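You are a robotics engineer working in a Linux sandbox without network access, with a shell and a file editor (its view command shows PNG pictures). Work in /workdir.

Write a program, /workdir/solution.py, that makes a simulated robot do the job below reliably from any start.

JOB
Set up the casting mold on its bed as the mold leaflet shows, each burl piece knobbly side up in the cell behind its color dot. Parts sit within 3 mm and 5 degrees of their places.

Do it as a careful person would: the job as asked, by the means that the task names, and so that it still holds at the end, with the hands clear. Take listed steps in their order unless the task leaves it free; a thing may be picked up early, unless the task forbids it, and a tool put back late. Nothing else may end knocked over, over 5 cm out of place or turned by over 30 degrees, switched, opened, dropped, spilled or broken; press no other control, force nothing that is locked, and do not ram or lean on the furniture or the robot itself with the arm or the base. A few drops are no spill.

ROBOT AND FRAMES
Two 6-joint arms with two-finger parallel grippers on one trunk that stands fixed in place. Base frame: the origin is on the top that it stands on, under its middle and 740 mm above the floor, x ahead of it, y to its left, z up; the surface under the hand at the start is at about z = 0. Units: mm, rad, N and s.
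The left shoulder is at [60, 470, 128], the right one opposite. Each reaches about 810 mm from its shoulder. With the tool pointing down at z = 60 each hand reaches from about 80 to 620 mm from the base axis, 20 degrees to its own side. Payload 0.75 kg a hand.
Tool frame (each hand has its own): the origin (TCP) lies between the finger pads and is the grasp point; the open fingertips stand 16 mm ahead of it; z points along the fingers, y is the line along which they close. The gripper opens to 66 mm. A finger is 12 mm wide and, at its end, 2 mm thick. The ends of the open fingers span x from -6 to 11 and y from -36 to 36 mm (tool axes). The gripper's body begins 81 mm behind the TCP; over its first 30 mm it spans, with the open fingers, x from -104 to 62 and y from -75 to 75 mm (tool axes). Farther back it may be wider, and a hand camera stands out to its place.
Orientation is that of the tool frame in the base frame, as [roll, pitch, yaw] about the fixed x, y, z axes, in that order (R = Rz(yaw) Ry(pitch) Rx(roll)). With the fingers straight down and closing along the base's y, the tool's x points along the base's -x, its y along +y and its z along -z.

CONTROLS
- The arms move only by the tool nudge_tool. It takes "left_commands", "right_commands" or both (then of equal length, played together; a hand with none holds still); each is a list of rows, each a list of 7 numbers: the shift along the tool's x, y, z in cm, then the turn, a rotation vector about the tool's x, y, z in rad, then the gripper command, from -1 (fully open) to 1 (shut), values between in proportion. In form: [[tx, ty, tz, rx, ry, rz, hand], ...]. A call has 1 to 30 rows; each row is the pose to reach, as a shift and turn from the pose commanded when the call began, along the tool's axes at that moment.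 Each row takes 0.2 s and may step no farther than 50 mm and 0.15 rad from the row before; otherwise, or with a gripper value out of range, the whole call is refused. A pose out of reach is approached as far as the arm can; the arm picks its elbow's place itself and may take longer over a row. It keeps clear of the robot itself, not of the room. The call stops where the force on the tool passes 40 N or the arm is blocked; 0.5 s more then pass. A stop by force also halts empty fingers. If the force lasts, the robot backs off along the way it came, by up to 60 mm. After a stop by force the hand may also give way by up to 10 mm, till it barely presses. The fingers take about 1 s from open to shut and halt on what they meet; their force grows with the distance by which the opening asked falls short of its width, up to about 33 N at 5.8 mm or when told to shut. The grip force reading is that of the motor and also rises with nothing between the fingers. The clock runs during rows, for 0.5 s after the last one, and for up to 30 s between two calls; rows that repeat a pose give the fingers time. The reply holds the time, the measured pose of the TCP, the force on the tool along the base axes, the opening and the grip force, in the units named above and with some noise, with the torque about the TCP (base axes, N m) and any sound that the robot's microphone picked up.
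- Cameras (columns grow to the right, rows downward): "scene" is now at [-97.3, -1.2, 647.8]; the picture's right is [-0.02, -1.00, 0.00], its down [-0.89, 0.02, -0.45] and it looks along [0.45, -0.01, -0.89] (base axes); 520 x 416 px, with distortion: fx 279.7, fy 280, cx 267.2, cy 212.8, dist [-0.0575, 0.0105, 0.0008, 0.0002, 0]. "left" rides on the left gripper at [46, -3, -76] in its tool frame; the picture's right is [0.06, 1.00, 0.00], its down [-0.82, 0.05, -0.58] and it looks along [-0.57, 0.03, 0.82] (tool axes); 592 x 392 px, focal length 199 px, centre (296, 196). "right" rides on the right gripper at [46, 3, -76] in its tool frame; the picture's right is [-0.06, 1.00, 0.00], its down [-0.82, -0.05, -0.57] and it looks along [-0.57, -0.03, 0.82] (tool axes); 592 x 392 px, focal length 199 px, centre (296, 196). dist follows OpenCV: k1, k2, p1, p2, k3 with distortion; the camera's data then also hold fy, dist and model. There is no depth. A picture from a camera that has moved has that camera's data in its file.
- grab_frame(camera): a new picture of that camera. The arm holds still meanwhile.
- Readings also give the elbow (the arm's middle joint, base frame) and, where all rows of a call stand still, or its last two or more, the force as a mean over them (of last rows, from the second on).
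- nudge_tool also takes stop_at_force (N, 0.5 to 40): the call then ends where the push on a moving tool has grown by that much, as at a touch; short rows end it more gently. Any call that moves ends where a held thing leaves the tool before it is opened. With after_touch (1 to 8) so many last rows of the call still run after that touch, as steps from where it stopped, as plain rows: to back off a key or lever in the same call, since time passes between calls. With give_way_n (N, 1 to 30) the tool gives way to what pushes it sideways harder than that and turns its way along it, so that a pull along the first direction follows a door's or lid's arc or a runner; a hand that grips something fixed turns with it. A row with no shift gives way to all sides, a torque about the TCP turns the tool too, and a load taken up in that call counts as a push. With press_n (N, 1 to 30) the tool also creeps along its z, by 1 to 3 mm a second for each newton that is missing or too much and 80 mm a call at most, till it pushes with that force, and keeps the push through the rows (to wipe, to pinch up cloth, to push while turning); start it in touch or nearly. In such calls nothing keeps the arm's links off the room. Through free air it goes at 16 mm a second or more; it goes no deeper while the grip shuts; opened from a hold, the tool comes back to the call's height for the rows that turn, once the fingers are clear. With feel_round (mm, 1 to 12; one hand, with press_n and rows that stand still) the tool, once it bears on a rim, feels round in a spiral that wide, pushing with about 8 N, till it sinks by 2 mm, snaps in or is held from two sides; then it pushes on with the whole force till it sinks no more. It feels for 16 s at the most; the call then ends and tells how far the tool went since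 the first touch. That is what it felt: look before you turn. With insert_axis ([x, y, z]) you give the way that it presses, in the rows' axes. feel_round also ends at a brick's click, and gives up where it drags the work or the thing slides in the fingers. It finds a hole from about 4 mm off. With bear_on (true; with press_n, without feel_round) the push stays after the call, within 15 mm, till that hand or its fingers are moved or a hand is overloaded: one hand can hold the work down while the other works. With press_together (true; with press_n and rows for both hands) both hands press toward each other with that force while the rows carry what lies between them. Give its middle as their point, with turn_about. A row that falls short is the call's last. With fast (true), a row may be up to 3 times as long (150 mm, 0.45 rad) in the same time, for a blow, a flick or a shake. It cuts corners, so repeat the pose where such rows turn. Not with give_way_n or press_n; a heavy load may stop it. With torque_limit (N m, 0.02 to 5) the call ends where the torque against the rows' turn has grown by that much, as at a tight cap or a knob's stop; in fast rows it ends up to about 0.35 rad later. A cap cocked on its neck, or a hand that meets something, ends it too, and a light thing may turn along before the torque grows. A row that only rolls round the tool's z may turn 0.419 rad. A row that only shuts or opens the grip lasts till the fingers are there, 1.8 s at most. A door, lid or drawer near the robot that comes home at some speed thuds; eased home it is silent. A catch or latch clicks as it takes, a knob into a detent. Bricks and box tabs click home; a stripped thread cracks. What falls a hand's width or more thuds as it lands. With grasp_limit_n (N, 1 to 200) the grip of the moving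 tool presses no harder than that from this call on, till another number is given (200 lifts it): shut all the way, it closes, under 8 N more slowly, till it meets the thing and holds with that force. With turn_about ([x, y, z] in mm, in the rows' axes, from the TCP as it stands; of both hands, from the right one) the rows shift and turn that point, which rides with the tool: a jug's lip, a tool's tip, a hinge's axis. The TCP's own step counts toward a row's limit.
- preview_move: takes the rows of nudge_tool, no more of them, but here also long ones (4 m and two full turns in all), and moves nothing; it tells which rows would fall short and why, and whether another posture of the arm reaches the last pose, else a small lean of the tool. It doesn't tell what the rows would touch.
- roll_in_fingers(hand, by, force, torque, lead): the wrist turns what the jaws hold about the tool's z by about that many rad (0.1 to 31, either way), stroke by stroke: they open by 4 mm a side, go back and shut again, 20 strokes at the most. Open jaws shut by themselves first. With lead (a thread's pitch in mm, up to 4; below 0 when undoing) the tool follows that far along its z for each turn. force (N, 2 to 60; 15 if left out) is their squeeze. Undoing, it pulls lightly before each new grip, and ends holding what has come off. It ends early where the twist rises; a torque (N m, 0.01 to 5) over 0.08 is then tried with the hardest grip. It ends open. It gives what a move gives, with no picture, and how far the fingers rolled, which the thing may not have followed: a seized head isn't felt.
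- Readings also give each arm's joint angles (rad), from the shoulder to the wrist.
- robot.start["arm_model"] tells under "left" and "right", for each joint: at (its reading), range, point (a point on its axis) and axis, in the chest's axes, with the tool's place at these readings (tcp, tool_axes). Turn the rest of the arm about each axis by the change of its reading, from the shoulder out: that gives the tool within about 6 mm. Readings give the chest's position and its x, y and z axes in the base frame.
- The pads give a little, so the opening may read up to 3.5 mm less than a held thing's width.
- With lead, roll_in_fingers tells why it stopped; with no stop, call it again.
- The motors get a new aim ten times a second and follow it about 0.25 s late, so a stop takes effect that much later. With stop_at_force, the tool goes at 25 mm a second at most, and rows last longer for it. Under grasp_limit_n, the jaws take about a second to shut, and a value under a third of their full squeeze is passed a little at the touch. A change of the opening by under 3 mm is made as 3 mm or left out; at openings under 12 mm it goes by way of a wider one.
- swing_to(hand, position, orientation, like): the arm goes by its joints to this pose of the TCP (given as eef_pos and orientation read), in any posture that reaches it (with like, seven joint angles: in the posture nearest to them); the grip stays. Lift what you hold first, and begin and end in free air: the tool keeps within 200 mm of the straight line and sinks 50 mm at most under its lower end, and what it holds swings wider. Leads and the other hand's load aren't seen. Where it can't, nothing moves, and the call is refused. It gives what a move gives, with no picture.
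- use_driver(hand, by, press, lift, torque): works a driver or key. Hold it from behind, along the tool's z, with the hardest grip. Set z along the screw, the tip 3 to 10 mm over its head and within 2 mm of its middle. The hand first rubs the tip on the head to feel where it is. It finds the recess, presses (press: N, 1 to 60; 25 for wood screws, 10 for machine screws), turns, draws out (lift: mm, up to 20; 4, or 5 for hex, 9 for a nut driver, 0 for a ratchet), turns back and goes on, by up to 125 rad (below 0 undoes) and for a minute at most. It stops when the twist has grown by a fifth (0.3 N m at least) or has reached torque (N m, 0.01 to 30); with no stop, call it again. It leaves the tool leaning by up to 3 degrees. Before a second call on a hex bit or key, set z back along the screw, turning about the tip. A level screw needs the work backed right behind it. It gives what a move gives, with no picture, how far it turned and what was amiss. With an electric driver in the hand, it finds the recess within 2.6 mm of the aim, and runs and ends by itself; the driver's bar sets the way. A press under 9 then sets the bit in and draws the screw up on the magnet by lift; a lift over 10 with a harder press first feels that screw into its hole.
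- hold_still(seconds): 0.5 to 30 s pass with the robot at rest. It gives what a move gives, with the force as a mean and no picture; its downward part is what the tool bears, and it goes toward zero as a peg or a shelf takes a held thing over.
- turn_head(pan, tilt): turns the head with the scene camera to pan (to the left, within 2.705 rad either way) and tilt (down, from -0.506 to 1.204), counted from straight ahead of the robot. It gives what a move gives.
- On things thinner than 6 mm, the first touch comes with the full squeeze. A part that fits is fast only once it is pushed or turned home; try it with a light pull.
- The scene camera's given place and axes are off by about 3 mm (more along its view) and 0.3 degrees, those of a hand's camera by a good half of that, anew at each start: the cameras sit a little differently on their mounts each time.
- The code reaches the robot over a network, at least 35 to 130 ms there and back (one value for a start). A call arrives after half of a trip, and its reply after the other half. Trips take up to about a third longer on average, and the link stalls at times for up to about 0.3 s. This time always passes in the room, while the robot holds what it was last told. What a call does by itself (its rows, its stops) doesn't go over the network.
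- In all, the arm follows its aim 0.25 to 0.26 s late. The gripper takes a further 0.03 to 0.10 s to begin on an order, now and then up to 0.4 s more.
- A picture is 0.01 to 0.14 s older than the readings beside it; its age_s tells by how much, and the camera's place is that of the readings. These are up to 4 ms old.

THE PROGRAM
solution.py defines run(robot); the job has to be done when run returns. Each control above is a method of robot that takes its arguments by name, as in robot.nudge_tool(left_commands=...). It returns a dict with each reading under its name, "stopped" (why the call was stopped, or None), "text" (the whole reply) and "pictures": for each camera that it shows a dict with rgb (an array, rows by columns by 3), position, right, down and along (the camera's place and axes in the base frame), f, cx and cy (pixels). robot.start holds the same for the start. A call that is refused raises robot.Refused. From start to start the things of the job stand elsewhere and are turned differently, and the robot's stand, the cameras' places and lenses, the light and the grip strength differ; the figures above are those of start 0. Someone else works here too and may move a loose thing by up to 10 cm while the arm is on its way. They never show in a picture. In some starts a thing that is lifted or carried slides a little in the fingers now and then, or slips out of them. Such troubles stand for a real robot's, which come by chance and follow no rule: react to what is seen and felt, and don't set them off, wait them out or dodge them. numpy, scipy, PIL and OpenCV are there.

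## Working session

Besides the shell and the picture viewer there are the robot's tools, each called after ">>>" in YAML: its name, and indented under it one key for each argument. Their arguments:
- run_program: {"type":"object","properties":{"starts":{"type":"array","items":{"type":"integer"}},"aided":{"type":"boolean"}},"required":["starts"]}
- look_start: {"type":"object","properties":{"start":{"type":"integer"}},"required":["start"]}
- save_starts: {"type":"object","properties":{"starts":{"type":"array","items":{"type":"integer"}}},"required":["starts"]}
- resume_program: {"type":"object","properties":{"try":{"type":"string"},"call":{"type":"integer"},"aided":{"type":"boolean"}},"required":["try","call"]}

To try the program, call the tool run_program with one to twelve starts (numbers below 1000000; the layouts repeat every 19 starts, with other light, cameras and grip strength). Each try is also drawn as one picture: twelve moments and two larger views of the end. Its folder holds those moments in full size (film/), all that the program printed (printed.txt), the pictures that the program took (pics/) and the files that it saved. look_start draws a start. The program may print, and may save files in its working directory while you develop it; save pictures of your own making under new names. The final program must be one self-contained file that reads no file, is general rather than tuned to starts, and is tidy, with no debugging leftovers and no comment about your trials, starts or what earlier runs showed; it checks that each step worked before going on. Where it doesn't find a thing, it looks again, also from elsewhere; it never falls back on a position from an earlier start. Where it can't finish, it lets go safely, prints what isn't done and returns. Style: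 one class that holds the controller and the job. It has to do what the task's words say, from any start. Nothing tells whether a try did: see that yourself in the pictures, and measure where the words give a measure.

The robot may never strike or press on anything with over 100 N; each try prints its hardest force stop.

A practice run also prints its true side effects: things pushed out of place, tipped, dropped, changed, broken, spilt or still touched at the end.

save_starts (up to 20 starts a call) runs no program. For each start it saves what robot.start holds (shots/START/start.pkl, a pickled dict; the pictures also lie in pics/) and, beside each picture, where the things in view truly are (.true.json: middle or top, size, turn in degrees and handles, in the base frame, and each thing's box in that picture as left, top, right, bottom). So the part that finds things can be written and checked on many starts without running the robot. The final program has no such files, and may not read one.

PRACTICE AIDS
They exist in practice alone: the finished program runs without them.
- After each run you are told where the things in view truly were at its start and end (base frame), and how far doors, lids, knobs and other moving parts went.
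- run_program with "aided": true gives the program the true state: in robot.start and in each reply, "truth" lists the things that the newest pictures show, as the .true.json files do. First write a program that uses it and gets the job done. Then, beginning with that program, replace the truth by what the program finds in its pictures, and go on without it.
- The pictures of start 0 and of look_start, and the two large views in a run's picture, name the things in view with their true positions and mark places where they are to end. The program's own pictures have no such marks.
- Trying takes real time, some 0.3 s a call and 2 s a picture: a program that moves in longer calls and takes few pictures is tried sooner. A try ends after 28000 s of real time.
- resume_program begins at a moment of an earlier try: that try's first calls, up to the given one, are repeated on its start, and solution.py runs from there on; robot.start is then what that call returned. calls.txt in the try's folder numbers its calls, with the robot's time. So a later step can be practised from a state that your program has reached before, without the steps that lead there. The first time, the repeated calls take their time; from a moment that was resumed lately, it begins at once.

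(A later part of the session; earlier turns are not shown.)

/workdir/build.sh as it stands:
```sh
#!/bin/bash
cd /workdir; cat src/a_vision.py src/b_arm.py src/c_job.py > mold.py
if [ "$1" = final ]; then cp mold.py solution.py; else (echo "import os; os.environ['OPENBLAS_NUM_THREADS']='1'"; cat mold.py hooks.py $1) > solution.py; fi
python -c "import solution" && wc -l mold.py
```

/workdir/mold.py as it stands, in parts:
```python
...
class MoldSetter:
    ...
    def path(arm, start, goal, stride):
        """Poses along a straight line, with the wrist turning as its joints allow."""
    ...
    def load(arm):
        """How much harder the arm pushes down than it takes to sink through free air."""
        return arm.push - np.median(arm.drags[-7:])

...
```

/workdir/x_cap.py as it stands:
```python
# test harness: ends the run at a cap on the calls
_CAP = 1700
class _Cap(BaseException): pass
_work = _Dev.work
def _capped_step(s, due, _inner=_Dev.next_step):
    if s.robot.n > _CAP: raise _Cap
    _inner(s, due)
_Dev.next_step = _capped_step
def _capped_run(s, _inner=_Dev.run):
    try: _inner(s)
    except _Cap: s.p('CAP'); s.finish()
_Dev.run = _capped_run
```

```bash
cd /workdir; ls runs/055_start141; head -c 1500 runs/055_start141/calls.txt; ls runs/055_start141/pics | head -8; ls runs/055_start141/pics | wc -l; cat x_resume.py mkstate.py
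```

```text
calls.txt
film
film.png
pics
printed.txt
solution.py
1 4.0 s nudge_tool
2 6.0 s nudge_tool
3 7.0 s turn_head
4 7.1 s grab_frame
5 13.5 s nudge_tool
6 14.3 s nudge_tool
7 14.3 s grab_frame
8 17.4 s nudge_tool
9 18.2 s nudge_tool
10 18.3 s grab_frame
11 21.5 s nudge_tool
12 22.3 s nudge_tool
13 22.4 s grab_frame
14 24.4 s nudge_tool
15 25.2 s nudge_tool
16 25.2 s grab_frame
17 27.9 s nudge_tool
18 28.6 s nudge_tool
19 28.7 s grab_frame
20 32.4 s nudge_tool
21 35.9 s nudge_tool
22 36.7 s nudge_tool
23 36.8 s grab_frame
24 39.8 s nudge_tool
25 40.7 s nudge_tool
26 40.8 s grab_frame
27 43.8 s nudge_tool
28 44.6 s nudge_tool
29 44.6 s grab_frame
30 46.7 s nudge_tool
31 47.4 s nudge_tool
32 47.5 s grab_frame
33 50.5 s nudge_tool
34 51.3 s nudge_tool
35 51.4 s grab_frame
36 55.8 s nudge_tool
37 60.2 s nudge_tool
38 61.0 s nudge_tool
39 61.0 s grab_frame
40 62.3 s nudge_tool
41 62.3 s grab_frame
42 63.9 s nudge_tool
43 64.6 s nudge_tool
44 66.2 s nudge_tool
45 67.8 s nudge_tool
46 69.3 s nudge_tool
47 70.9 s nudge_tool
48 72.5 s nudge_tool
49 74.1 s nudge_tool
50 75.6 s nudge_tool
51 77.2 s nudge_tool
52 78.8 s nudge_tool
53 80.3 s nudge_tool
54 81.7 s nudge_tool
55 83.1 s nudge_tool
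56 85.2 s nudge_tool
57 87.2 s nudge_tool
58 88.8 s nudge_tool
59 88.9 s grab_frame
60 89.7 s nudge_tool
61 91.3 s nudge_tool
62 92.9 s nudge_tool
63 94.4 s nudge_tool
64 96.0 s nudge_tool
65 96.1 s grab_frame
66 97.7 s nudge_tool
67 99.3 s nudge_tool
68 100.8 s nudge_tool
69 102.4 s nudge_tool
70 104.0 s nudge_tool
71 105.6 s nudge_tool
72 107.1 s nudge_to000_left.json
000_left.png
000_right.json
000_right.png
000_scene.json
000_scene.png
005_scene.json
005_scene.png
146
# dev harness: goes on from a moment of an earlier run with that run's state
def run(robot):
    import json; _sys.path.insert(0, '/workdir'); import rj
    name, n = json.load(open('/workdir/tmp/resume.json'))
    cache = f'/workdir/tmp/state_{name}_{n}.pkl'
    if not _os.path.exists(cache):
        m, old = rj.job(name, n)
        _pk.dump((old.robot.start, old.arms, old.bed, old.seats, old.parts, old.leaflets, old.scene), open(cache, 'wb'))
    start, arms, bed, seats, parts, leaflets, scene = _pk.load(open(cache, 'rb'))
    cv2.setNumThreads(1); r = _Rec(robot); r.start = start; job = _Dev(r)
    bed.shape = make_bed(DYES); job.set_bed(bed)
    for a in arms: a.learnt = True
    for new, old in zip(job.parts, parts):
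        new.pose = old.pose; new.eye = scene.camera[:3, 3]
        for a, b in zip(job.seats, seats):
            if b.part is old: a.part, new.seat = new, a
        for arm in arms:
            if arm.held is old: arm.held = new
    job.arms, job.leaflets, job.scene, job.troubles = arms, leaflets, scene, 1
    try: job.run()
    finally:
        _pk.dump((r.start, r.log), open('log.pkl', 'wb')); print('cpu %.0f calls %d' % (_tm.process_time(), r.n))
import sys, pickle, rj
name, n = sys.argv[1], int(sys.argv[2])
m, old = rj.job(name, n)
pickle.dump((old.robot.start, old.arms, old.bed, old.seats, old.parts, old.leaflets, old.scene), open(f'/workdir/tmp/state_{name}_{n}.pkl', 'wb')); print(name, old.robot.n)
```

View /workdir/runs/055_start141/film.png

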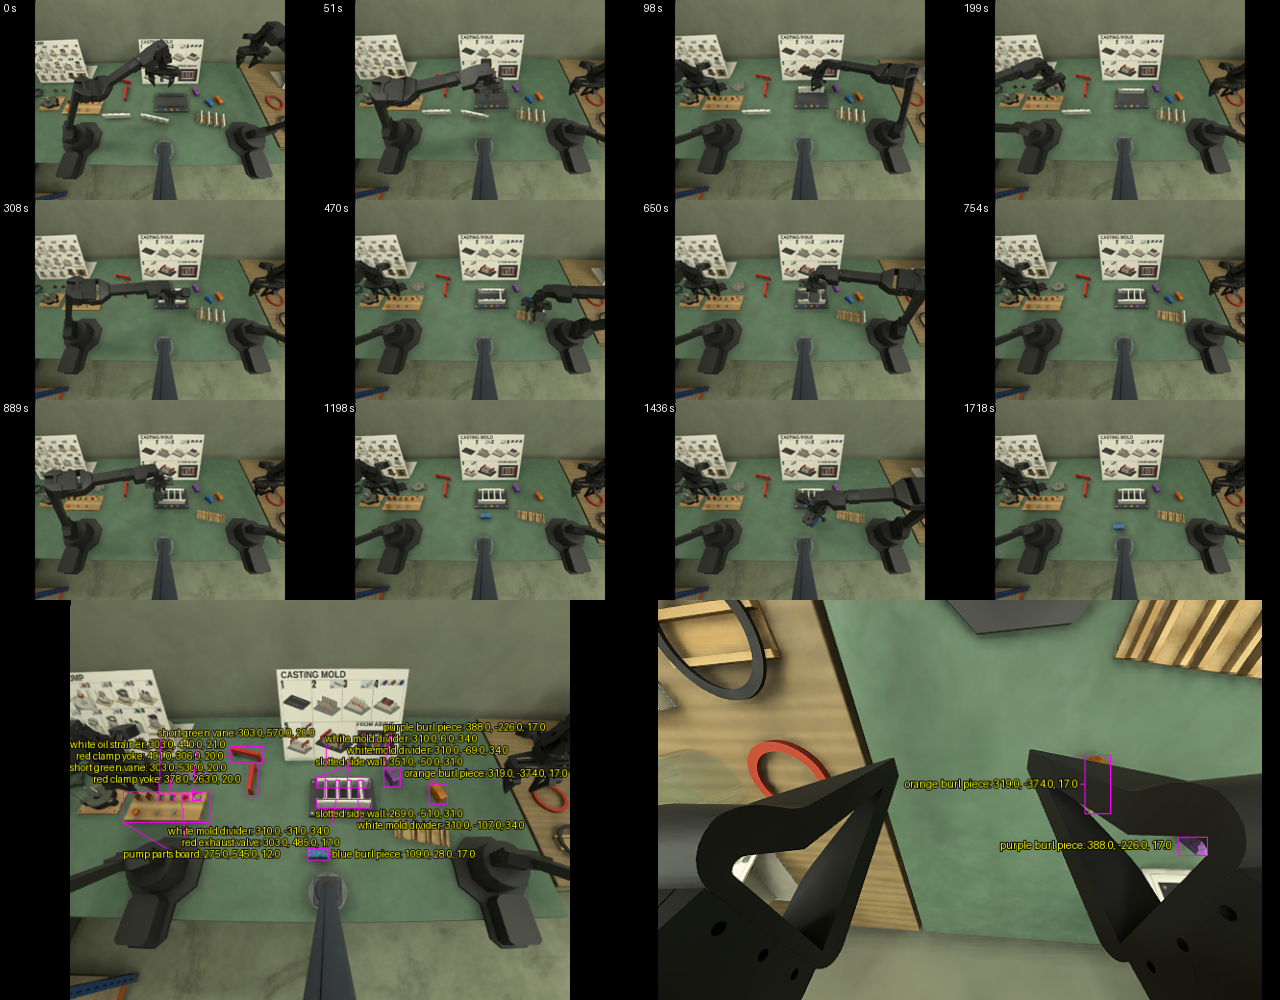

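View /workdir/runs/055_start137/film.png

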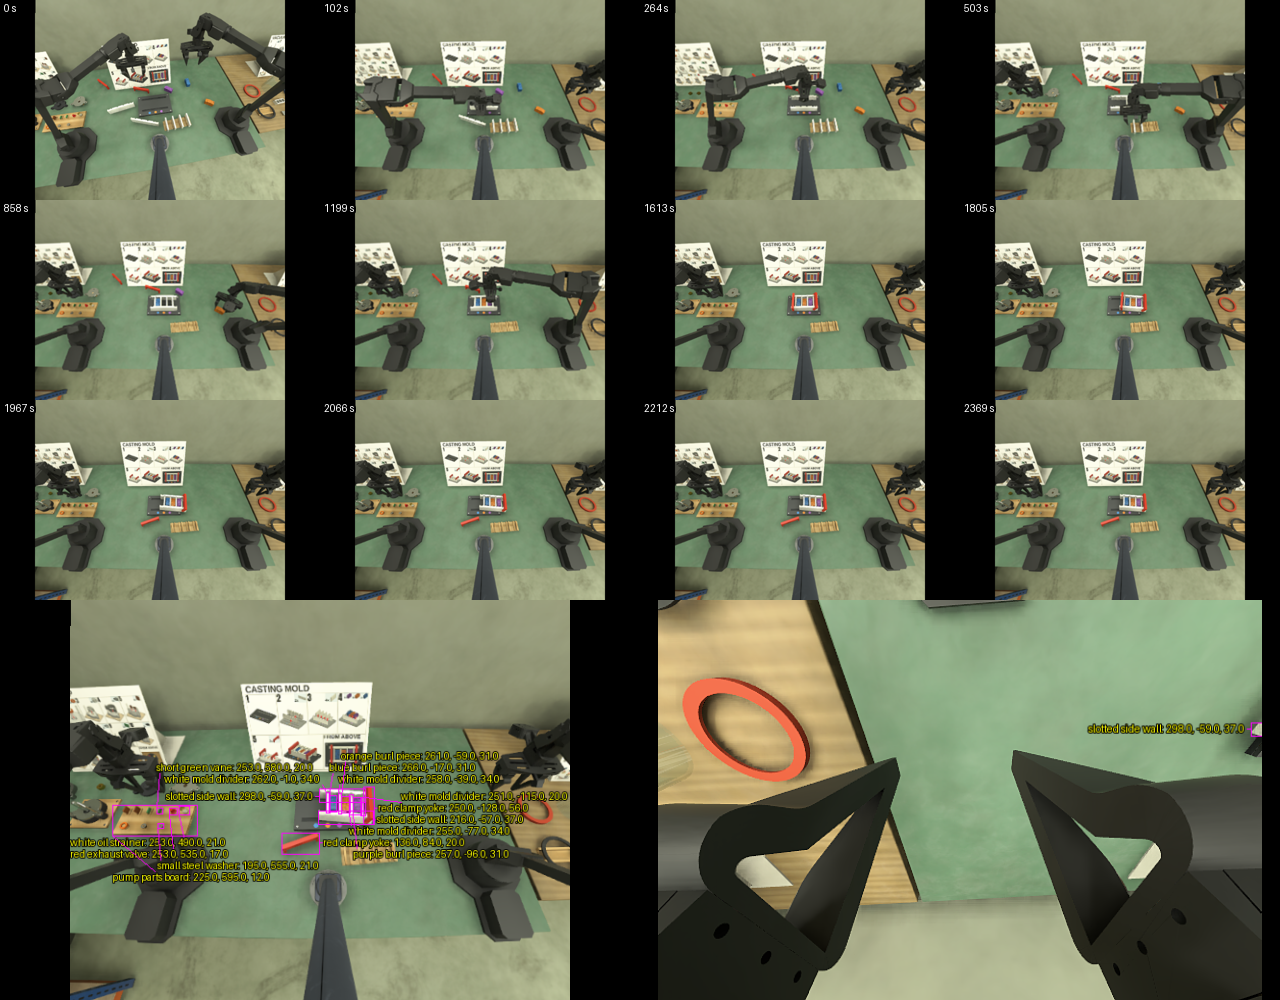

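```bash
cd /workdir && cat > pl.py <<'EOF'
"""pl.py RUN a b : list the pictures of a run with time and camera place"""
import sys,glob,json,os,numpy as np
run,a,b=sys.argv[1],int(sys.argv[2]),int(sys.argv[3])
T={int(l.split()[0]):l.split()[1] for l in open(f'runs/{run}/calls.txt')}
for f in sorted(glob.glob(f'runs/{run}/pics/*.json'),key=lambda f:int(os.path.basename(f).split('_')[0])):
    n=int(os.path.basename(f).split('_')[0])
    if a<=n<=b:
        j=json.load(open(f)); print(os.path.basename(f)[:-5],T.get(n-1),np.round(j['position']).astype(int),np.round(j['along'],2),np.round(j['right'],2))
EOF
python pl.py 055_start141 480 1140; cat mont.py
```

```text
495_right 776.2 [343 -78 191] [-0.41  0.06 -0.91] [-0.1  -0.99 -0.03]
499_right 782.9 [ 159 -351  184] [ 0.14 -0.06 -0.99] [ 0.27  0.96 -0.01]
510_scene 804.2 [-93   0 652] [ 0.5   0.   -0.87] [ 0. -1.  0.]
513_left 806.9 [239  -6 194] [ 0.6   0.05 -0.8 ] [-0.12  0.99 -0.02]
518_right 816.6 [ 158 -353  184] [ 0.15 -0.05 -0.99] [ 0.27  0.96 -0.01]
528_scene 826.1 [-93   0 652] [ 0.5   0.   -0.87] [ 0. -1.  0.]
531_left 830.8 [240  -6 193] [ 0.6   0.05 -0.8 ] [-0.11  0.99 -0.02]
536_right 837.3 [ 158 -352  184] [ 0.14 -0.05 -0.99] [ 0.27  0.96 -0.01]
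542_right 849.8 [ 158 -352  174] [ 0.15 -0.06 -0.99] [ 0.28  0.96 -0.01]
571_right 889.3 [117  -2 157] [ 0.13 -0.03 -0.99] [ 0.07  1.   -0.03]
593_scene 926.1 [-93   0 652] [ 0.5   0.   -0.87] [ 0. -1.  0.]
596_left 930.8 [238  -6 192] [ 0.6   0.06 -0.8 ] [-0.12  0.99 -0.02]
599_left 935.5 [ 82 -14 172] [ 0.42  0.05 -0.91] [-0.14  0.99 -0.01]
601_left 939.2 [ 83 -14 152] [ 0.42  0.06 -0.91] [-0.15  0.99 -0.01]
618_left 966.0 [336  24 198] [-0.36 -0.24 -0.9 ] [ 0.1  -0.97  0.22]
632_left 991.9 [336  26 182] [-0.37 -0.24 -0.9 ] [ 0.11 -0.97  0.21]
659_left 1028.2 [337   9 157] [-0.39 -0.09 -0.92] [ 0.11 -0.99  0.05]
683_left 1064.8 [338  48 194] [-0.38 -0.08 -0.92] [ 0.11 -0.99  0.05]
690_right 1075.8 [ 322 -345  161] [-0.32  0.51 -0.8 ] [-0.86 -0.5   0.02]
694_right 1082.1 [ 323 -343  138] [-0.34  0.5  -0.8 ] [-0.84 -0.54  0.02]
758_right 1165.6 [151   4 149] [ 0.49 -0.17 -0.85] [ 0.31  0.95 -0.01]
809_right 1252.6 [230 -22 148] [-0.64  0.06 -0.77] [-0.08 -1.   -0.01]
836_scene 1286.2 [-93   0 652] [ 0.5   0.   -0.87] [ 0. -1.  0.]
839_left 1289.1 [239  -6 193] [ 0.6   0.05 -0.8 ] [-0.11  0.99 -0.02]
847_right 1300.6 [129  -6 174] [ 0.51 -0.05 -0.86] [0.11 0.99 0.01]
856_scene 1314.8 [-93   0 652] [ 0.5   0.   -0.87] [ 0. -1.  0.]
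859_left 1319.0 [242  -6 193] [ 0.6   0.06 -0.8 ] [-0.11  0.99 -0.02]
868_right 1330.2 [222 -18 165] [-0.63  0.07 -0.78] [-0.11 -0.99 -0.  ]
874_right 1339.5 [220 -15 140] [-0.63  0.06 -0.78] [-0.09 -1.   -0.01]
import sys
from PIL import Image, ImageDraw
def mont(files,out,cols=3,scale=1):
    ims=[Image.open(f).convert('RGB') for f in files]
    w=max(i.width for i in ims); h=max(i.height for i in ims)
    w=int(w*scale);h=int(h*scale)
    W=Image.new('RGB',(w*cols,h*((len(ims)+cols-1)//cols)))
    for k,i in enumerate(ims):
        i=i.resize((int(i.width*scale),int(i.height*scale)),Image.LANCZOS)
        ImageDraw.Draw(i).text((3,3),files[k].split('/')[-1],fill=(255,255,0))
        W.paste(i,(w*(k%cols),h*(k//cols)))
    W.save(out)
if __name__=='__main__':
    mont(sys.argv[4:],sys.argv[1],int(sys.argv[2]),float(sys.argv[3]))
```

```bash
cd /workdir && python pl.py 055_start137 850 1100; ./build.sh x_cap.py
```

```text
859_left 1369.9 [270  88 202] [-0.33 -0.15 -0.93] [-0.   -0.99  0.16]
910_left 1455.3 [271 111 226] [-0.32 -0.   -0.95] [-0.   -1.    0.01]
914_right 1461.7 [345  -6 139] [ 0.36  0.84 -0.42] [-0.92  0.39 -0.  ]
916_right 1465.3 [343  -6 113] [ 0.35  0.83 -0.43] [-0.92  0.39  0.  ]
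932_right 1488.8 [158 -75 164] [ 0.91  0.05 -0.41] [0.03 0.98 0.2 ]
938_right 1499.6 [156 -74 144] [ 0.91  0.05 -0.4 ] [0.03 0.98 0.19]
989_right 1611.7 [ 156 -106  168] [ 0.91 -0.03 -0.41] [0.05 1.   0.05]
992_right 1618.0 [156 -64 153] [ 0.91 -0.03 -0.41] [0.05 1.   0.04]
996_scene 1627.2 [-94   0 651] [ 0.5  -0.   -0.87] [-0. -1.  0.]
999_left 1634.1 [194  46 199] [ 0.6   0.03 -0.8 ] [-0.01  1.    0.02]
1003_right 1641.9 [191 -42 197] [ 0.6  -0.04 -0.8 ] [ 0.05  1.   -0.02]
1007_left 1648.3 [239  46 191] [ 0.38 -0.59 -0.71] [0.86 0.51 0.04]
1011_right 1654.7 [236 -45 187] [ 0.39  0.59 -0.71] [-0.84  0.54 -0.02]
1015_scene 1660.1 [-94   0 651] [ 0.5  -0.   -0.87] [-0. -1.  0.]
1018_left 1664.2 [193  47 200] [ 0.6   0.02 -0.8 ] [-0.02  1.    0.01]
1022_right 1670.8 [192 -44 197] [ 0.59 -0.04 -0.8 ] [ 0.04  1.   -0.01]
1026_left 1680.0 [239  47 192] [ 0.38 -0.59 -0.71] [0.86 0.51 0.04]
1030_right 1685.5 [237 -44 188] [ 0.39  0.59 -0.71] [-0.84  0.54 -0.02]
1034_scene 1691.1 [-94   0 651] [ 0.5  -0.   -0.87] [-0. -1.  0.]
1037_left 1695.9 [193  46 202] [ 0.6   0.02 -0.8 ] [-0.01  1.    0.02]
1041_right 1702.7 [190 -42 199] [ 0.6  -0.04 -0.8 ] [ 0.05  1.   -0.02]
1045_left 1713.8 [238  48 192] [ 0.38 -0.6  -0.71] [0.86 0.51 0.03]
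1049_right 1720.5 [236 -45 188] [ 0.4   0.59 -0.7 ] [-0.84  0.54 -0.02]
1053_scene 1729.4 [-94   0 651] [ 0.5  -0.   -0.87] [-0. -1.  0.]
1056_left 1734.3 [194  46 202] [ 0.6   0.02 -0.8 ] [-0.01  1.    0.01]
1060_right 1743.8 [138   1 180] [ 0.6  -0.04 -0.8 ] [ 0.04  1.   -0.02]
1084_scene 1794.7 [-94   0 651] [ 0.5  -0.   -0.87] [-0. -1.  0.]
1088_left 1799.9 [190   9 184] [ 0.6   0.02 -0.8 ] [-0.01  1.    0.02]
1091_left 1805.1 [198  28 194] [ 0.56 -0.17 -0.81] [-0.12  0.95 -0.29]
1936 mold.py
```

>>> run_program:
  starts: [141,137,140]

```text
start 141: the program ran to its end; ended at 1520 s after 965 calls; force stops 0; side effects: none; picture: runs/056_start141/film.png
truly, at the start (base frame, mm): slotted side wall middle [184.0, 54.0, 23.0], turned 77.0 degrees; red clamp yoke middle [491.0, 306.0, 20.0], turned 163.0 degrees; slotted side wall middle [201.0, 290.0, 23.0], turned -88.0 degrees; red clamp yoke middle [378.0, 263.0, 20.0], turned 92.0 degrees; white mold divider middle [191.0, -227.0, 25.0], turned -101.0 degrees; white mold divider middle [183.0, -270.0, 25.0], turned -101.0 degrees; white mold divider middle [174.0, -313.0, 25.0], turned -101.0 degrees; white mold divider middle [166.0, -356.0, 25.0], turned -101.0 degrees; blue burl piece middle [297.0, -304.0, 17.0], turned -53.0 degrees; orange burl piece middle [319.0, -374.0, 17.0], turned -71.0 degrees; purple burl piece middle [388.0, -226.0, 17.0], turned -71.0 degrees; mold leaflet middle [571.0, -50.0, 133.0], turned -89.0 degrees; divider holder middle [178.0, -291.0, 8.0], turned -101.0 degrees; red rim gasket middle [310.0, -790.0, 5.0], turned -90.0 degrees
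truly, at the end (base frame, mm): slotted side wall middle [351.0, -49.0, 31.0], turned 90.0 degrees; red clamp yoke middle [311.0, -122.0, 47.0], turned 90.0 degrees; slotted side wall middle [269.0, -49.0, 31.0], turned -90.0 degrees; red clamp yoke middle [310.0, 24.0, 47.0], turned 90.0 degrees; white mold divider middle [310.0, -106.0, 34.0], turned 90.0 degrees; white mold divider middle [310.0, -69.0, 34.0], turned 90.0 degrees; white mold divider middle [310.0, -31.0, 34.0], turned 90.0 degrees; white mold divider middle [310.0, 7.0, 34.0], turned 90.0 degrees; blue burl piece middle [309.0, -11.0, 31.0], turned -90.0 degrees; orange burl piece middle [310.0, -50.0, 31.0], turned -92.0 degrees; purple burl piece middle [311.0, -88.0, 31.0], turned -91.0 degrees; red exhaust valve middle [303.0, 485.0, 17.0], turned -90.0 degrees; short green vane middle [303.0, 530.0, 20.0], turned 0.0 degrees; white oil strainer middle [303.0, 440.0, 21.0], turned -90.0 degrees; pump parts board middle [275.0, 545.0, 12.0], turned -90.0 degrees; short green vane middle [303.0, 570.0, 20.0], turned 0.0 degrees
The mold is set up.
cpu 36 calls 965

start 137: the program ran to its end; ended at 1424 s after 885 calls; force stops 0; side effects: none; picture: runs/056_start137/film.png
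truly, at the start (base frame, mm): slotted side wall middle [257.0, 218.0, 23.0], turned -79.0 degrees; red clamp yoke middle [487.0, 367.0, 20.0], turned -46.0 degrees; slotted side wall middle [139.0, 72.0, 23.0], turned -109.0 degrees; red clamp yoke middle [384.0, 81.0, 20.0], turned 159.0 degrees; white mold divider middle [102.0, -56.0, 25.0], turned -87.0 degrees; white mold divider middle [105.0, -100.0, 25.0], turned -87.0 degrees; white mold divider middle [107.0, -144.0, 25.0], turned -87.0 degrees; white mold divider middle [110.0, -188.0, 25.0], turned -87.0 degrees; blue burl piece middle [402.0, -266.0, 17.0], turned -87.0 degrees; orange burl piece middle [210.0, -369.0, 17.0], turned 146.0 degrees; purple burl piece middle [360.0, -114.0, 17.0], turned 143.0 degrees; mold leaflet middle [523.0, 66.0, 133.0], turned -90.0 degrees; divider holder middle [106.0, -122.0, 8.0], turned -87.0 degrees
truly, at the end (base frame, mm): slotted side wall middle [219.0, 1.0, 31.0], turned -90.0 degrees; red clamp yoke middle [261.0, 74.0, 47.0], turned 90.0 degrees; slotted side wall middle [301.0, 1.0, 31.0], turned 90.0 degrees; red clamp yoke middle [260.0, -72.0, 47.0], turned 90.0 degrees; white mold divider middle [260.0, 20.0, 34.0], turned 90.0 degrees; white mold divider middle [260.0, 58.0, 34.0], turned 90.0 degrees; white mold divider middle [260.0, -18.0, 34.0], turned -90.0 degrees; white mold divider middle [261.0, -56.0, 34.0], turned 90.0 degrees; blue burl piece middle [260.0, 39.0, 31.0], turned 90.0 degrees; orange burl piece middle [261.0, 1.0, 31.0], turned 90.0 degrees; purple burl piece middle [260.0, -38.0, 31.0], turned -92.0 degrees; white oil strainer middle [253.0, 490.0, 21.0], turned -90.0 degrees; red exhaust valve middle [253.0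, 535.0, 17.0], turned -90.0 degrees; small steel washer middle [195.0, 555.0, 21.0], turned -90.0 degrees; short green vane middle [253.0, 580.0, 20.0], turned 0.0 degrees; pump parts board middle [225.0, 595.0, 12.0], turned -90.0 degrees
The mold is set up.
cpu 30 calls 885

start 140: the program ran to its end; ended at 1497 s after 948 calls; force stops 0; side effects: none; picture: runs/056_start140/film.png
truly, at the start (base frame, mm): slotted side wall middle [195.0, -41.0, 23.0], turned 81.0 degrees; red clamp yoke middle [447.0, 259.0, 20.0], turned -104.0 degrees; slotted side wall middle [159.0, 201.0, 23.0], turned 126.0 degrees; red clamp yoke middle [426.0, 129.0, 20.0], turned 148.0 degrees; white mold divider middle [280.0, -262.0, 25.0], turned -118.0 degrees; white mold divider middle [259.0, -301.0, 25.0], turned -118.0 degrees; white mold divider middle [239.0, -340.0, 25.0], turned -118.0 degrees; white mold divider middle [218.0, -379.0, 25.0], turned -118.0 degrees; blue burl piece middle [435.0, -265.0, 17.0], turned 99.0 degrees; orange burl piece middle [457.0, -333.0, 17.0], turned 102.0 degrees; purple burl piece middle [428.0, -209.0, 17.0], turned -65.0 degrees; flat middle plate middle [414.0, 475.0, 15.0], turned -90.0 degrees; plate rest middle [410.0, 475.0, 6.0], turned -90.0 degrees; white oil strainer middle [303.0, 440.0, 21.0], turned -90.0 degrees; red exhaust valve middle [303.0, 485.0, 17.0], turned -90.0 degrees; short green vane middle [303.0, 530.0, 20.0], turned 0.0 degrees
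truly, at the end (base frame, mm): slotted side wall middle [269.0, -51.0, 31.0], turned -90.0 degrees; red clamp yoke middle [310.0, 22.0, 47.0], turned -90.0 degrees; slotted side wall middle [351.0, -51.0, 31.0], turned 90.0 degrees; red clamp yoke middle [311.0, -123.0, 47.0], turned 89.0 degrees; white mold divider middle [310.0, -70.0, 34.0], turned -90.0 degrees; white mold divider middle [310.0, -108.0, 34.0], turned 90.0 degrees; white mold divider middle [310.0, -32.0, 34.0], turned 90.0 degrees; white mold divider middle [310.0, 7.0, 34.0], turned 90.0 degrees; blue burl piece middle [309.0, -12.0, 31.0], turned 90.0 degrees; orange burl piece middle [309.0, -49.0, 31.0], turned -90.0 degrees; purple burl piece middle [310.0, -89.0, 31.0], turned -90.0 degrees; small steel washer middle [245.0, 505.0, 21.0], turned -90.0 degrees; small steel washer middle [245.0, 565.0, 21.0], turned -90.0 degrees; red exhaust valve middle [303.0, 485.0, 17.0], turned -90.0 degrees; short green vane middle [303.0, 530.0, 20.0], turned 0.0 degrees; white oil strainer middle [303.0, 440.0, 21.0], turned -90.0 degrees
The mold is set up.
cpu 37 calls 948
```

```bash
cd /workdir && sed -n '492,545p' runs/055_start141/calls.txt | awk '{printf "%s:%s%s ", $1,$2,($4=="nudge_tool"?"":"("$4")")}'; cat > probe.py <<'EOF'
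def run(robot):
    print('\n'.join(l for l in robot.start['text'].split('\n') if not l.startswith(('left_','chest','head'))))
EOF
cp probe.py solution.py; grep -ho "TEXT.*" runs/05[346]*/dbg.txt | wc -l; python - <<'EOF'
import pickle,glob,collections,re
C=collections.Counter()
for f in glob.glob('runs/05[346]*/log.pkl'):
    start,log=pickle.load(open(f,'rb'))
    for n,(name,kw,r) in enumerate(log):
        if name=='nudge_tool':
            for l in r['text'].split('\n'):
                if not re.match(r'(time|left_|right_|chest|head pan|stops so far|left joints allow|right joints allow)',l): C[re.sub(r'-?\d+\.?\d*','N',l)[:230]]+=1
for k,v in C.most_common(20): print(v,k)
EOF
```

```text
492:773.8 493:774.7 494:776.2 495:778.0 496:779.6 497:781.4 498:782.9 499:784.5 500:786.1 501:787.6 502:789.0 503:790.4 504:792.3 505:798.9 506:801.5 507:802.4 508:803.4 509:804.2 510:805.0 511:805.8 512:806.9 513:812.8 514:814.4 515:815.1 516:815.9 517:816.6 518:817.4 519:817.5(grab_frame) 520:818.3 521:819.1 522:819.8 523:820.6 524:821.4 525:823.0 526:824.5 527:826.1 528:827.7 529:829.2 530:830.8 531:832.4 532:833.1 533:834.3 534:836.0 535:837.3 536:838.5 537:841.1 538:843.3 539:844.4(turn_head) 540:844.5(grab_frame) 541:849.8 542:850.5 543:850.6(grab_frame) 544:852.7 545:853.6 8
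5 stopped in row N (right hand): the held thing left the tool; the commanded pose is now the measured one
2 heard: thud
1 right hand out of reach, approached as far as the arm can: row N (row N: the arm would meet the robot's body; short by N mm and N rad)
1 stopped in row N (left hand): the held thing left the tool; the commanded pose is now the measured one
1 stopped in row N (right hand): the force on the tool passed its limit at N N (the readings are from after the stop); the commanded pose is now the measured one
```

>>> resume_program:
  try: "055_start141"
  call: 500

```text
start 141: the program ran to its end; ended at 786 s after 0 calls; force stops 0; side effects: none; picture: runs/057_start141/film.png
truly, at the start (base frame, mm): slotted side wall middle [184.0, 54.0, 23.0], turned 77.0 degrees; red clamp yoke middle [491.0, 306.0, 20.0], turned 163.0 degrees; slotted side wall middle [201.0, 290.0, 23.0], turned -88.0 degrees; red clamp yoke middle [378.0, 263.0, 20.0], turned 92.0 degrees; white mold divider middle [191.0, -227.0, 25.0], turned -101.0 degrees; white mold divider middle [183.0, -270.0, 25.0], turned -101.0 degrees; white mold divider middle [174.0, -313.0, 25.0], turned -101.0 degrees; white mold divider middle [166.0, -356.0, 25.0], turned -101.0 degrees; blue burl piece middle [297.0, -304.0, 17.0], turned -53.0 degrees; orange burl piece middle [319.0, -374.0, 17.0], turned -71.0 degrees; purple burl piece middle [388.0, -226.0, 17.0], turned -71.0 degrees; mold leaflet middle [571.0, -50.0, 133.0], turned -89.0 degrees; divider holder middle [178.0, -291.0, 8.0], turned -101.0 degrees; red rim gasket middle [310.0, -790.0, 5.0], turned -90.0 degrees
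truly, at the end (base frame, mm): slotted side wall middle [351.0, -49.0, 31.0], turned 90.0 degrees; red clamp yoke middle [491.0, 306.0, 20.0], turned 163.0 degrees; slotted side wall middle [269.0, -50.0, 31.0], turned -90.0 degrees; red clamp yoke middle [378.0, 263.0, 20.0], turned 92.0 degrees; white mold divider middle [310.0, -107.0, 34.0], turned 90.0 degrees; white mold divider middle [310.0, -69.0, 34.0], turned 90.0 degrees; white mold divider middle [311.0, -30.0, 34.0], turned 90.0 degrees; white mold divider middle [165.0, -360.0, 25.0], turned -101.0 degrees; blue burl piece middle [297.0, -304.0, 17.0], turned -53.0 degrees; orange burl piece middle [319.0, -374.0, 17.0], turned -71.0 degrees; purple burl piece middle [388.0, -226.0, 17.0], turned -71.0 degrees; divider holder middle [178.0, -295.0, 8.0], turned -101.0 degrees; red exhaust valve middle [303.0, 485.0, 17.0], turned -90.0 degrees; short green vane middle [303.0, 530.0, 20.0], turned 0.0 degrees; white oil strainer middle [303.0, 440.0, 21.0], turned -90.0 degrees; pump parts board middle [275.0, 545.0, 12.0], turned -90.0 degrees
time: 786.1
right_eef_pos: [165.8, -356.1, 43.8]
right_orientation: [3.129, -0.445, 2.908]
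right_wrist_force: [0.9, 0.9, 4.1]
right_mean force: [1.02, 0.0, 3.35]
right_moment: [-0.07, 0.19, 0.1]
right_finger_gap: 31.4
right_gripper_force: 0.1
right_joint angles: [0.45, -0.209, 0.0, 2.555, 0.314, 1.161, 0.508]
right_elbow: [55.8, -471.8, 434.0]
right joints allow a turn about the tool's z of: [2.443, -3.491]
```

```bash
cd /workdir && cat > pl.py <<'EOF'
"""pl.py RUN a b : list the pictures of a run with call, time and camera place"""
import sys,glob,json,os,numpy as np
run,a,b=sys.argv[1],int(sys.argv[2]),int(sys.argv[3])
G=[(int(l.split()[0]),l.split()[1]) for l in open(f'runs/{run}/calls.txt') if 'grab_frame' in l]
F=[f for f in sorted(glob.glob(f'runs/{run}/pics/*.json'),key=lambda f:int(os.path.basename(f).split('_')[0])) if not os.path.basename(f).startswith('000')]
print(len(G),len(F))
for (n,t),f in zip(G,F):
    if a<=n<=b:
        j=json.load(open(f)); print(n,t,os.path.basename(f)[:-5],np.round(j['position']).astype(int),np.round(j['along'],2),np.round(j['right'],2))
EOF
python pl.py 055_start141 330 1140; grep -c . runs/055_start141/calls.txt; grep -v "nudge_tool$\|grab_frame$\|turn_head$" runs/055_start141/calls.txt | head; tail -3 runs/055_start141/calls.txt
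```

```text
70 70
341 552.1 387_right [261 -68 151] [ 0.54 -0.03 -0.84] [0.1  1.   0.02]
362 580.3 408_right [ 261 -109  187] [ 0.55 -0.04 -0.84] [0.1  0.99 0.02]
365 587.5 412_right [ 239 -332  159] [-0.71  0.2  -0.68] [-0.28 -0.96  0.  ]
370 596.6 417_right [ 145 -305  166] [ 0.35 -0.1  -0.93] [0.29 0.96 0.  ]
387 624.0 435_right [345 -54 196] [-0.42  0.21 -0.88] [-0.09 -0.98 -0.18]
400 642.2 448_right [346 -56 180] [-0.42  0.22 -0.88] [-0.1  -0.98 -0.19]
423 678.7 472_right [344 -39 155] [-0.42  0.07 -0.9 ] [-0.09 -1.   -0.03]
445 708.6 495_right [343 -78 191] [-0.41  0.06 -0.91] [-0.1  -0.99 -0.03]
449 719.8 499_right [ 159 -351  184] [ 0.14 -0.06 -0.99] [ 0.27  0.96 -0.01]
459 730.0 510_scene [-93   0 652] [ 0.5   0.   -0.87] [ 0. -1.  0.]
462 736.0 513_left [239  -6 194] [ 0.6   0.05 -0.8 ] [-0.12  0.99 -0.02]
467 744.1 518_right [ 158 -353  184] [ 0.15 -0.05 -0.99] [ 0.27  0.96 -0.01]
477 754.4 528_scene [-93   0 652] [ 0.5   0.   -0.87] [ 0. -1.  0.]
480 760.5 531_left [240  -6 193] [ 0.6   0.05 -0.8 ] [-0.11  0.99 -0.02]
485 768.4 536_right [ 158 -352  184] [ 0.14 -0.05 -0.99] [ 0.27  0.96 -0.01]
491 772.4 542_right [ 158 -352  174] [ 0.15 -0.06 -0.99] [ 0.28  0.96 -0.01]
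519 817.5 571_right [117  -2 157] [ 0.13 -0.03 -0.99] [ 0.07  1.   -0.03]
540 844.5 593_scene [-93   0 652] [ 0.5   0.   -0.87] [ 0. -1.  0.]
543 850.6 596_left [238  -6 192] [ 0.6   0.06 -0.8 ] [-0.12  0.99 -0.02]
546 853.7 599_left [ 82 -14 172] [ 0.42  0.05 -0.91] [-0.14  0.99 -0.01]
548 854.9 601_left [ 83 -14 152] [ 0.42  0.06 -0.91] [-0.15  0.99 -0.01]
565 882.9 618_left [336  24 198] [-0.36 -0.24 -0.9 ] [ 0.1  -0.97  0.22]
578 900.4 632_left [336  26 182] [-0.37 -0.24 -0.9 ] [ 0.11 -0.97  0.21]
604 945.4 659_left [337   9 157] [-0.39 -0.09 -0.92] [ 0.11 -0.99  0.05]
628 978.3 683_left [338  48 194] [-0.38 -0.08 -0.92] [ 0.11 -0.99  0.05]
634 994.2 690_right [ 322 -345  161] [-0.32  0.51 -0.8 ] [-0.86 -0.5   0.02]
638 997.1 694_right [ 323 -343  138] [-0.34  0.5  -0.8 ] [-0.84 -0.54  0.02]
701 1089.8 758_right [151   4 149] [ 0.49 -0.17 -0.85] [ 0.31  0.95 -0.01]
750 1158.3 809_right [230 -22 148] [-0.64  0.06 -0.77] [-0.08 -1.   -0.01]
777 1198.2 836_scene [-93   0 652] [ 0.5   0.   -0.87] [ 0. -1.  0.]
780 1204.4 839_left [239  -6 193] [ 0.6   0.05 -0.8 ] [-0.11  0.99 -0.02]
788 1217.3 847_right [129  -6 174] [ 0.51 -0.05 -0.86] [0.11 0.99 0.01]
797 1229.2 856_scene [-93   0 652] [ 0.5   0.   -0.87] [ 0. -1.  0.]
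800 1235.5 859_left [242  -6 193] [ 0.6   0.06 -0.8 ] [-0.11  0.99 -0.02]
809 1252.7 868_right [222 -18 165] [-0.63  0.07 -0.78] [-0.11 -0.99 -0.  ]
815 1257.1 874_right [220 -15 140] [-0.63  0.06 -0.78] [-0.09 -1.   -0.01]
1090 1648.2 1154_right [ 82  28 150] [ 0.51 -0.04 -0.86] [0.08 1.   0.  ]
1138
1136 1712.5 s nudge_tool
1137 1713.5 s nudge_tool
1138 1717.8 s nudge_tool
```

```bash
cd /workdir && sed -n '445,460p;634,665p' runs/055_start141/calls.txt | awk '{printf "%s:%s%s ", $1,$2,($4=="nudge_tool"?"":"("$4")")}'
```

```text
445:708.6(grab_frame) 446:715.4 447:718.8 448:719.8 449:719.8(grab_frame) 450:720.9 451:721.6 452:722.4 453:723.2 454:724.0 455:726.3 456:727.7 457:728.9 458:730.0(turn_head) 459:730.0(grab_frame) 460:735.2 634:994.2(grab_frame) 635:995.5 636:996.3 637:997.0 638:997.1(grab_frame) 639:998.0 640:999.6 641:1001.1 642:1002.7 643:1004.3 644:1005.9 645:1007.4 646:1008.6 647:1010.0 648:1011.9 649:1014.5 650:1015.5 651:1016.6 652:1017.6 653:1018.6 654:1019.7 655:1021.0 656:1024.2 657:1026.6 658:1028.2 659:1029.2 660:1029.9 661:1030.7 662:1031.6 663:1033.1 664:1034.7 665:1036.3 
```

>>> resume_program:
  try: "055_start141"
  call: 450

```text
start 141: the program ran to its end; ended at 721 s after 0 calls; force stops 0; side effects: none; picture: runs/058_start141/film.png
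truly, at the start (base frame, mm): slotted side wall middle [184.0, 54.0, 23.0], turned 77.0 degrees; red clamp yoke middle [491.0, 306.0, 20.0], turned 163.0 degrees; slotted side wall middle [201.0, 290.0, 23.0], turned -88.0 degrees; red clamp yoke middle [378.0, 263.0, 20.0], turned 92.0 degrees; white mold divider middle [191.0, -227.0, 25.0], turned -101.0 degrees; white mold divider middle [183.0, -270.0, 25.0], turned -101.0 degrees; white mold divider middle [174.0, -313.0, 25.0], turned -101.0 degrees; white mold divider middle [166.0, -356.0, 25.0], turned -101.0 degrees; blue burl piece middle [297.0, -304.0, 17.0], turned -53.0 degrees; orange burl piece middle [319.0, -374.0, 17.0], turned -71.0 degrees; purple burl piece middle [388.0, -226.0, 17.0], turned -71.0 degrees; mold leaflet middle [571.0, -50.0, 133.0], turned -89.0 degrees; divider holder middle [178.0, -291.0, 8.0], turned -101.0 degrees; red rim gasket middle [310.0, -790.0, 5.0], turned -90.0 degrees
truly, at the end (base frame, mm): slotted side wall middle [351.0, -49.0, 31.0], turned 90.0 degrees; red clamp yoke middle [491.0, 306.0, 20.0], turned 163.0 degrees; slotted side wall middle [269.0, -50.0, 31.0], turned -90.0 degrees; red clamp yoke middle [378.0, 263.0, 20.0], turned 92.0 degrees; white mold divider middle [310.0, -107.0, 34.0], turned 90.0 degrees; white mold divider middle [310.0, -69.0, 34.0], turned 90.0 degrees; white mold divider middle [311.0, -30.0, 34.0], turned 90.0 degrees; white mold divider middle [165.0, -360.0, 25.0], turned -101.0 degrees; blue burl piece middle [297.0, -304.0, 17.0], turned -53.0 degrees; orange burl piece middle [319.0, -374.0, 17.0], turned -71.0 degrees; purple burl piece middle [388.0, -226.0, 17.0], turned -71.0 degrees; divider holder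 middle [178.0, -295.0, 8.0], turned -101.0 degrees; red exhaust valve middle [303.0, 485.0, 17.0], turned -90.0 degrees; short green vane middle [303.0, 530.0, 20.0], turned 0.0 degrees; white oil strainer middle [303.0, 440.0, 21.0], turned -90.0 degrees; pump parts board middle [275.0, 545.0, 12.0], turned -90.0 degrees
time: 720.9
right_eef_pos: [165.6, -356.1, 87.1]
right_orientation: [3.13, -0.459, 2.922]
right_wrist_force: [0.6, 0.8, 4.5]
right_moment: [-0.12, 0.23, 0.09]
right_finger_gap: 65.6
right_gripper_force: 0.0
right_joint angles: [0.449, -0.319, 0.0, 2.475, 0.295, 1.36, 0.553]
right_elbow: [26.0, -486.2, 431.9]
right hand out of reach, approached as far as the arm can: row 2 (row 2: the arm would meet the robot's body; short by 8.0 mm and 0.0 rad)
right joints allow a turn about the tool's z of: [2.443, -2.443]
```

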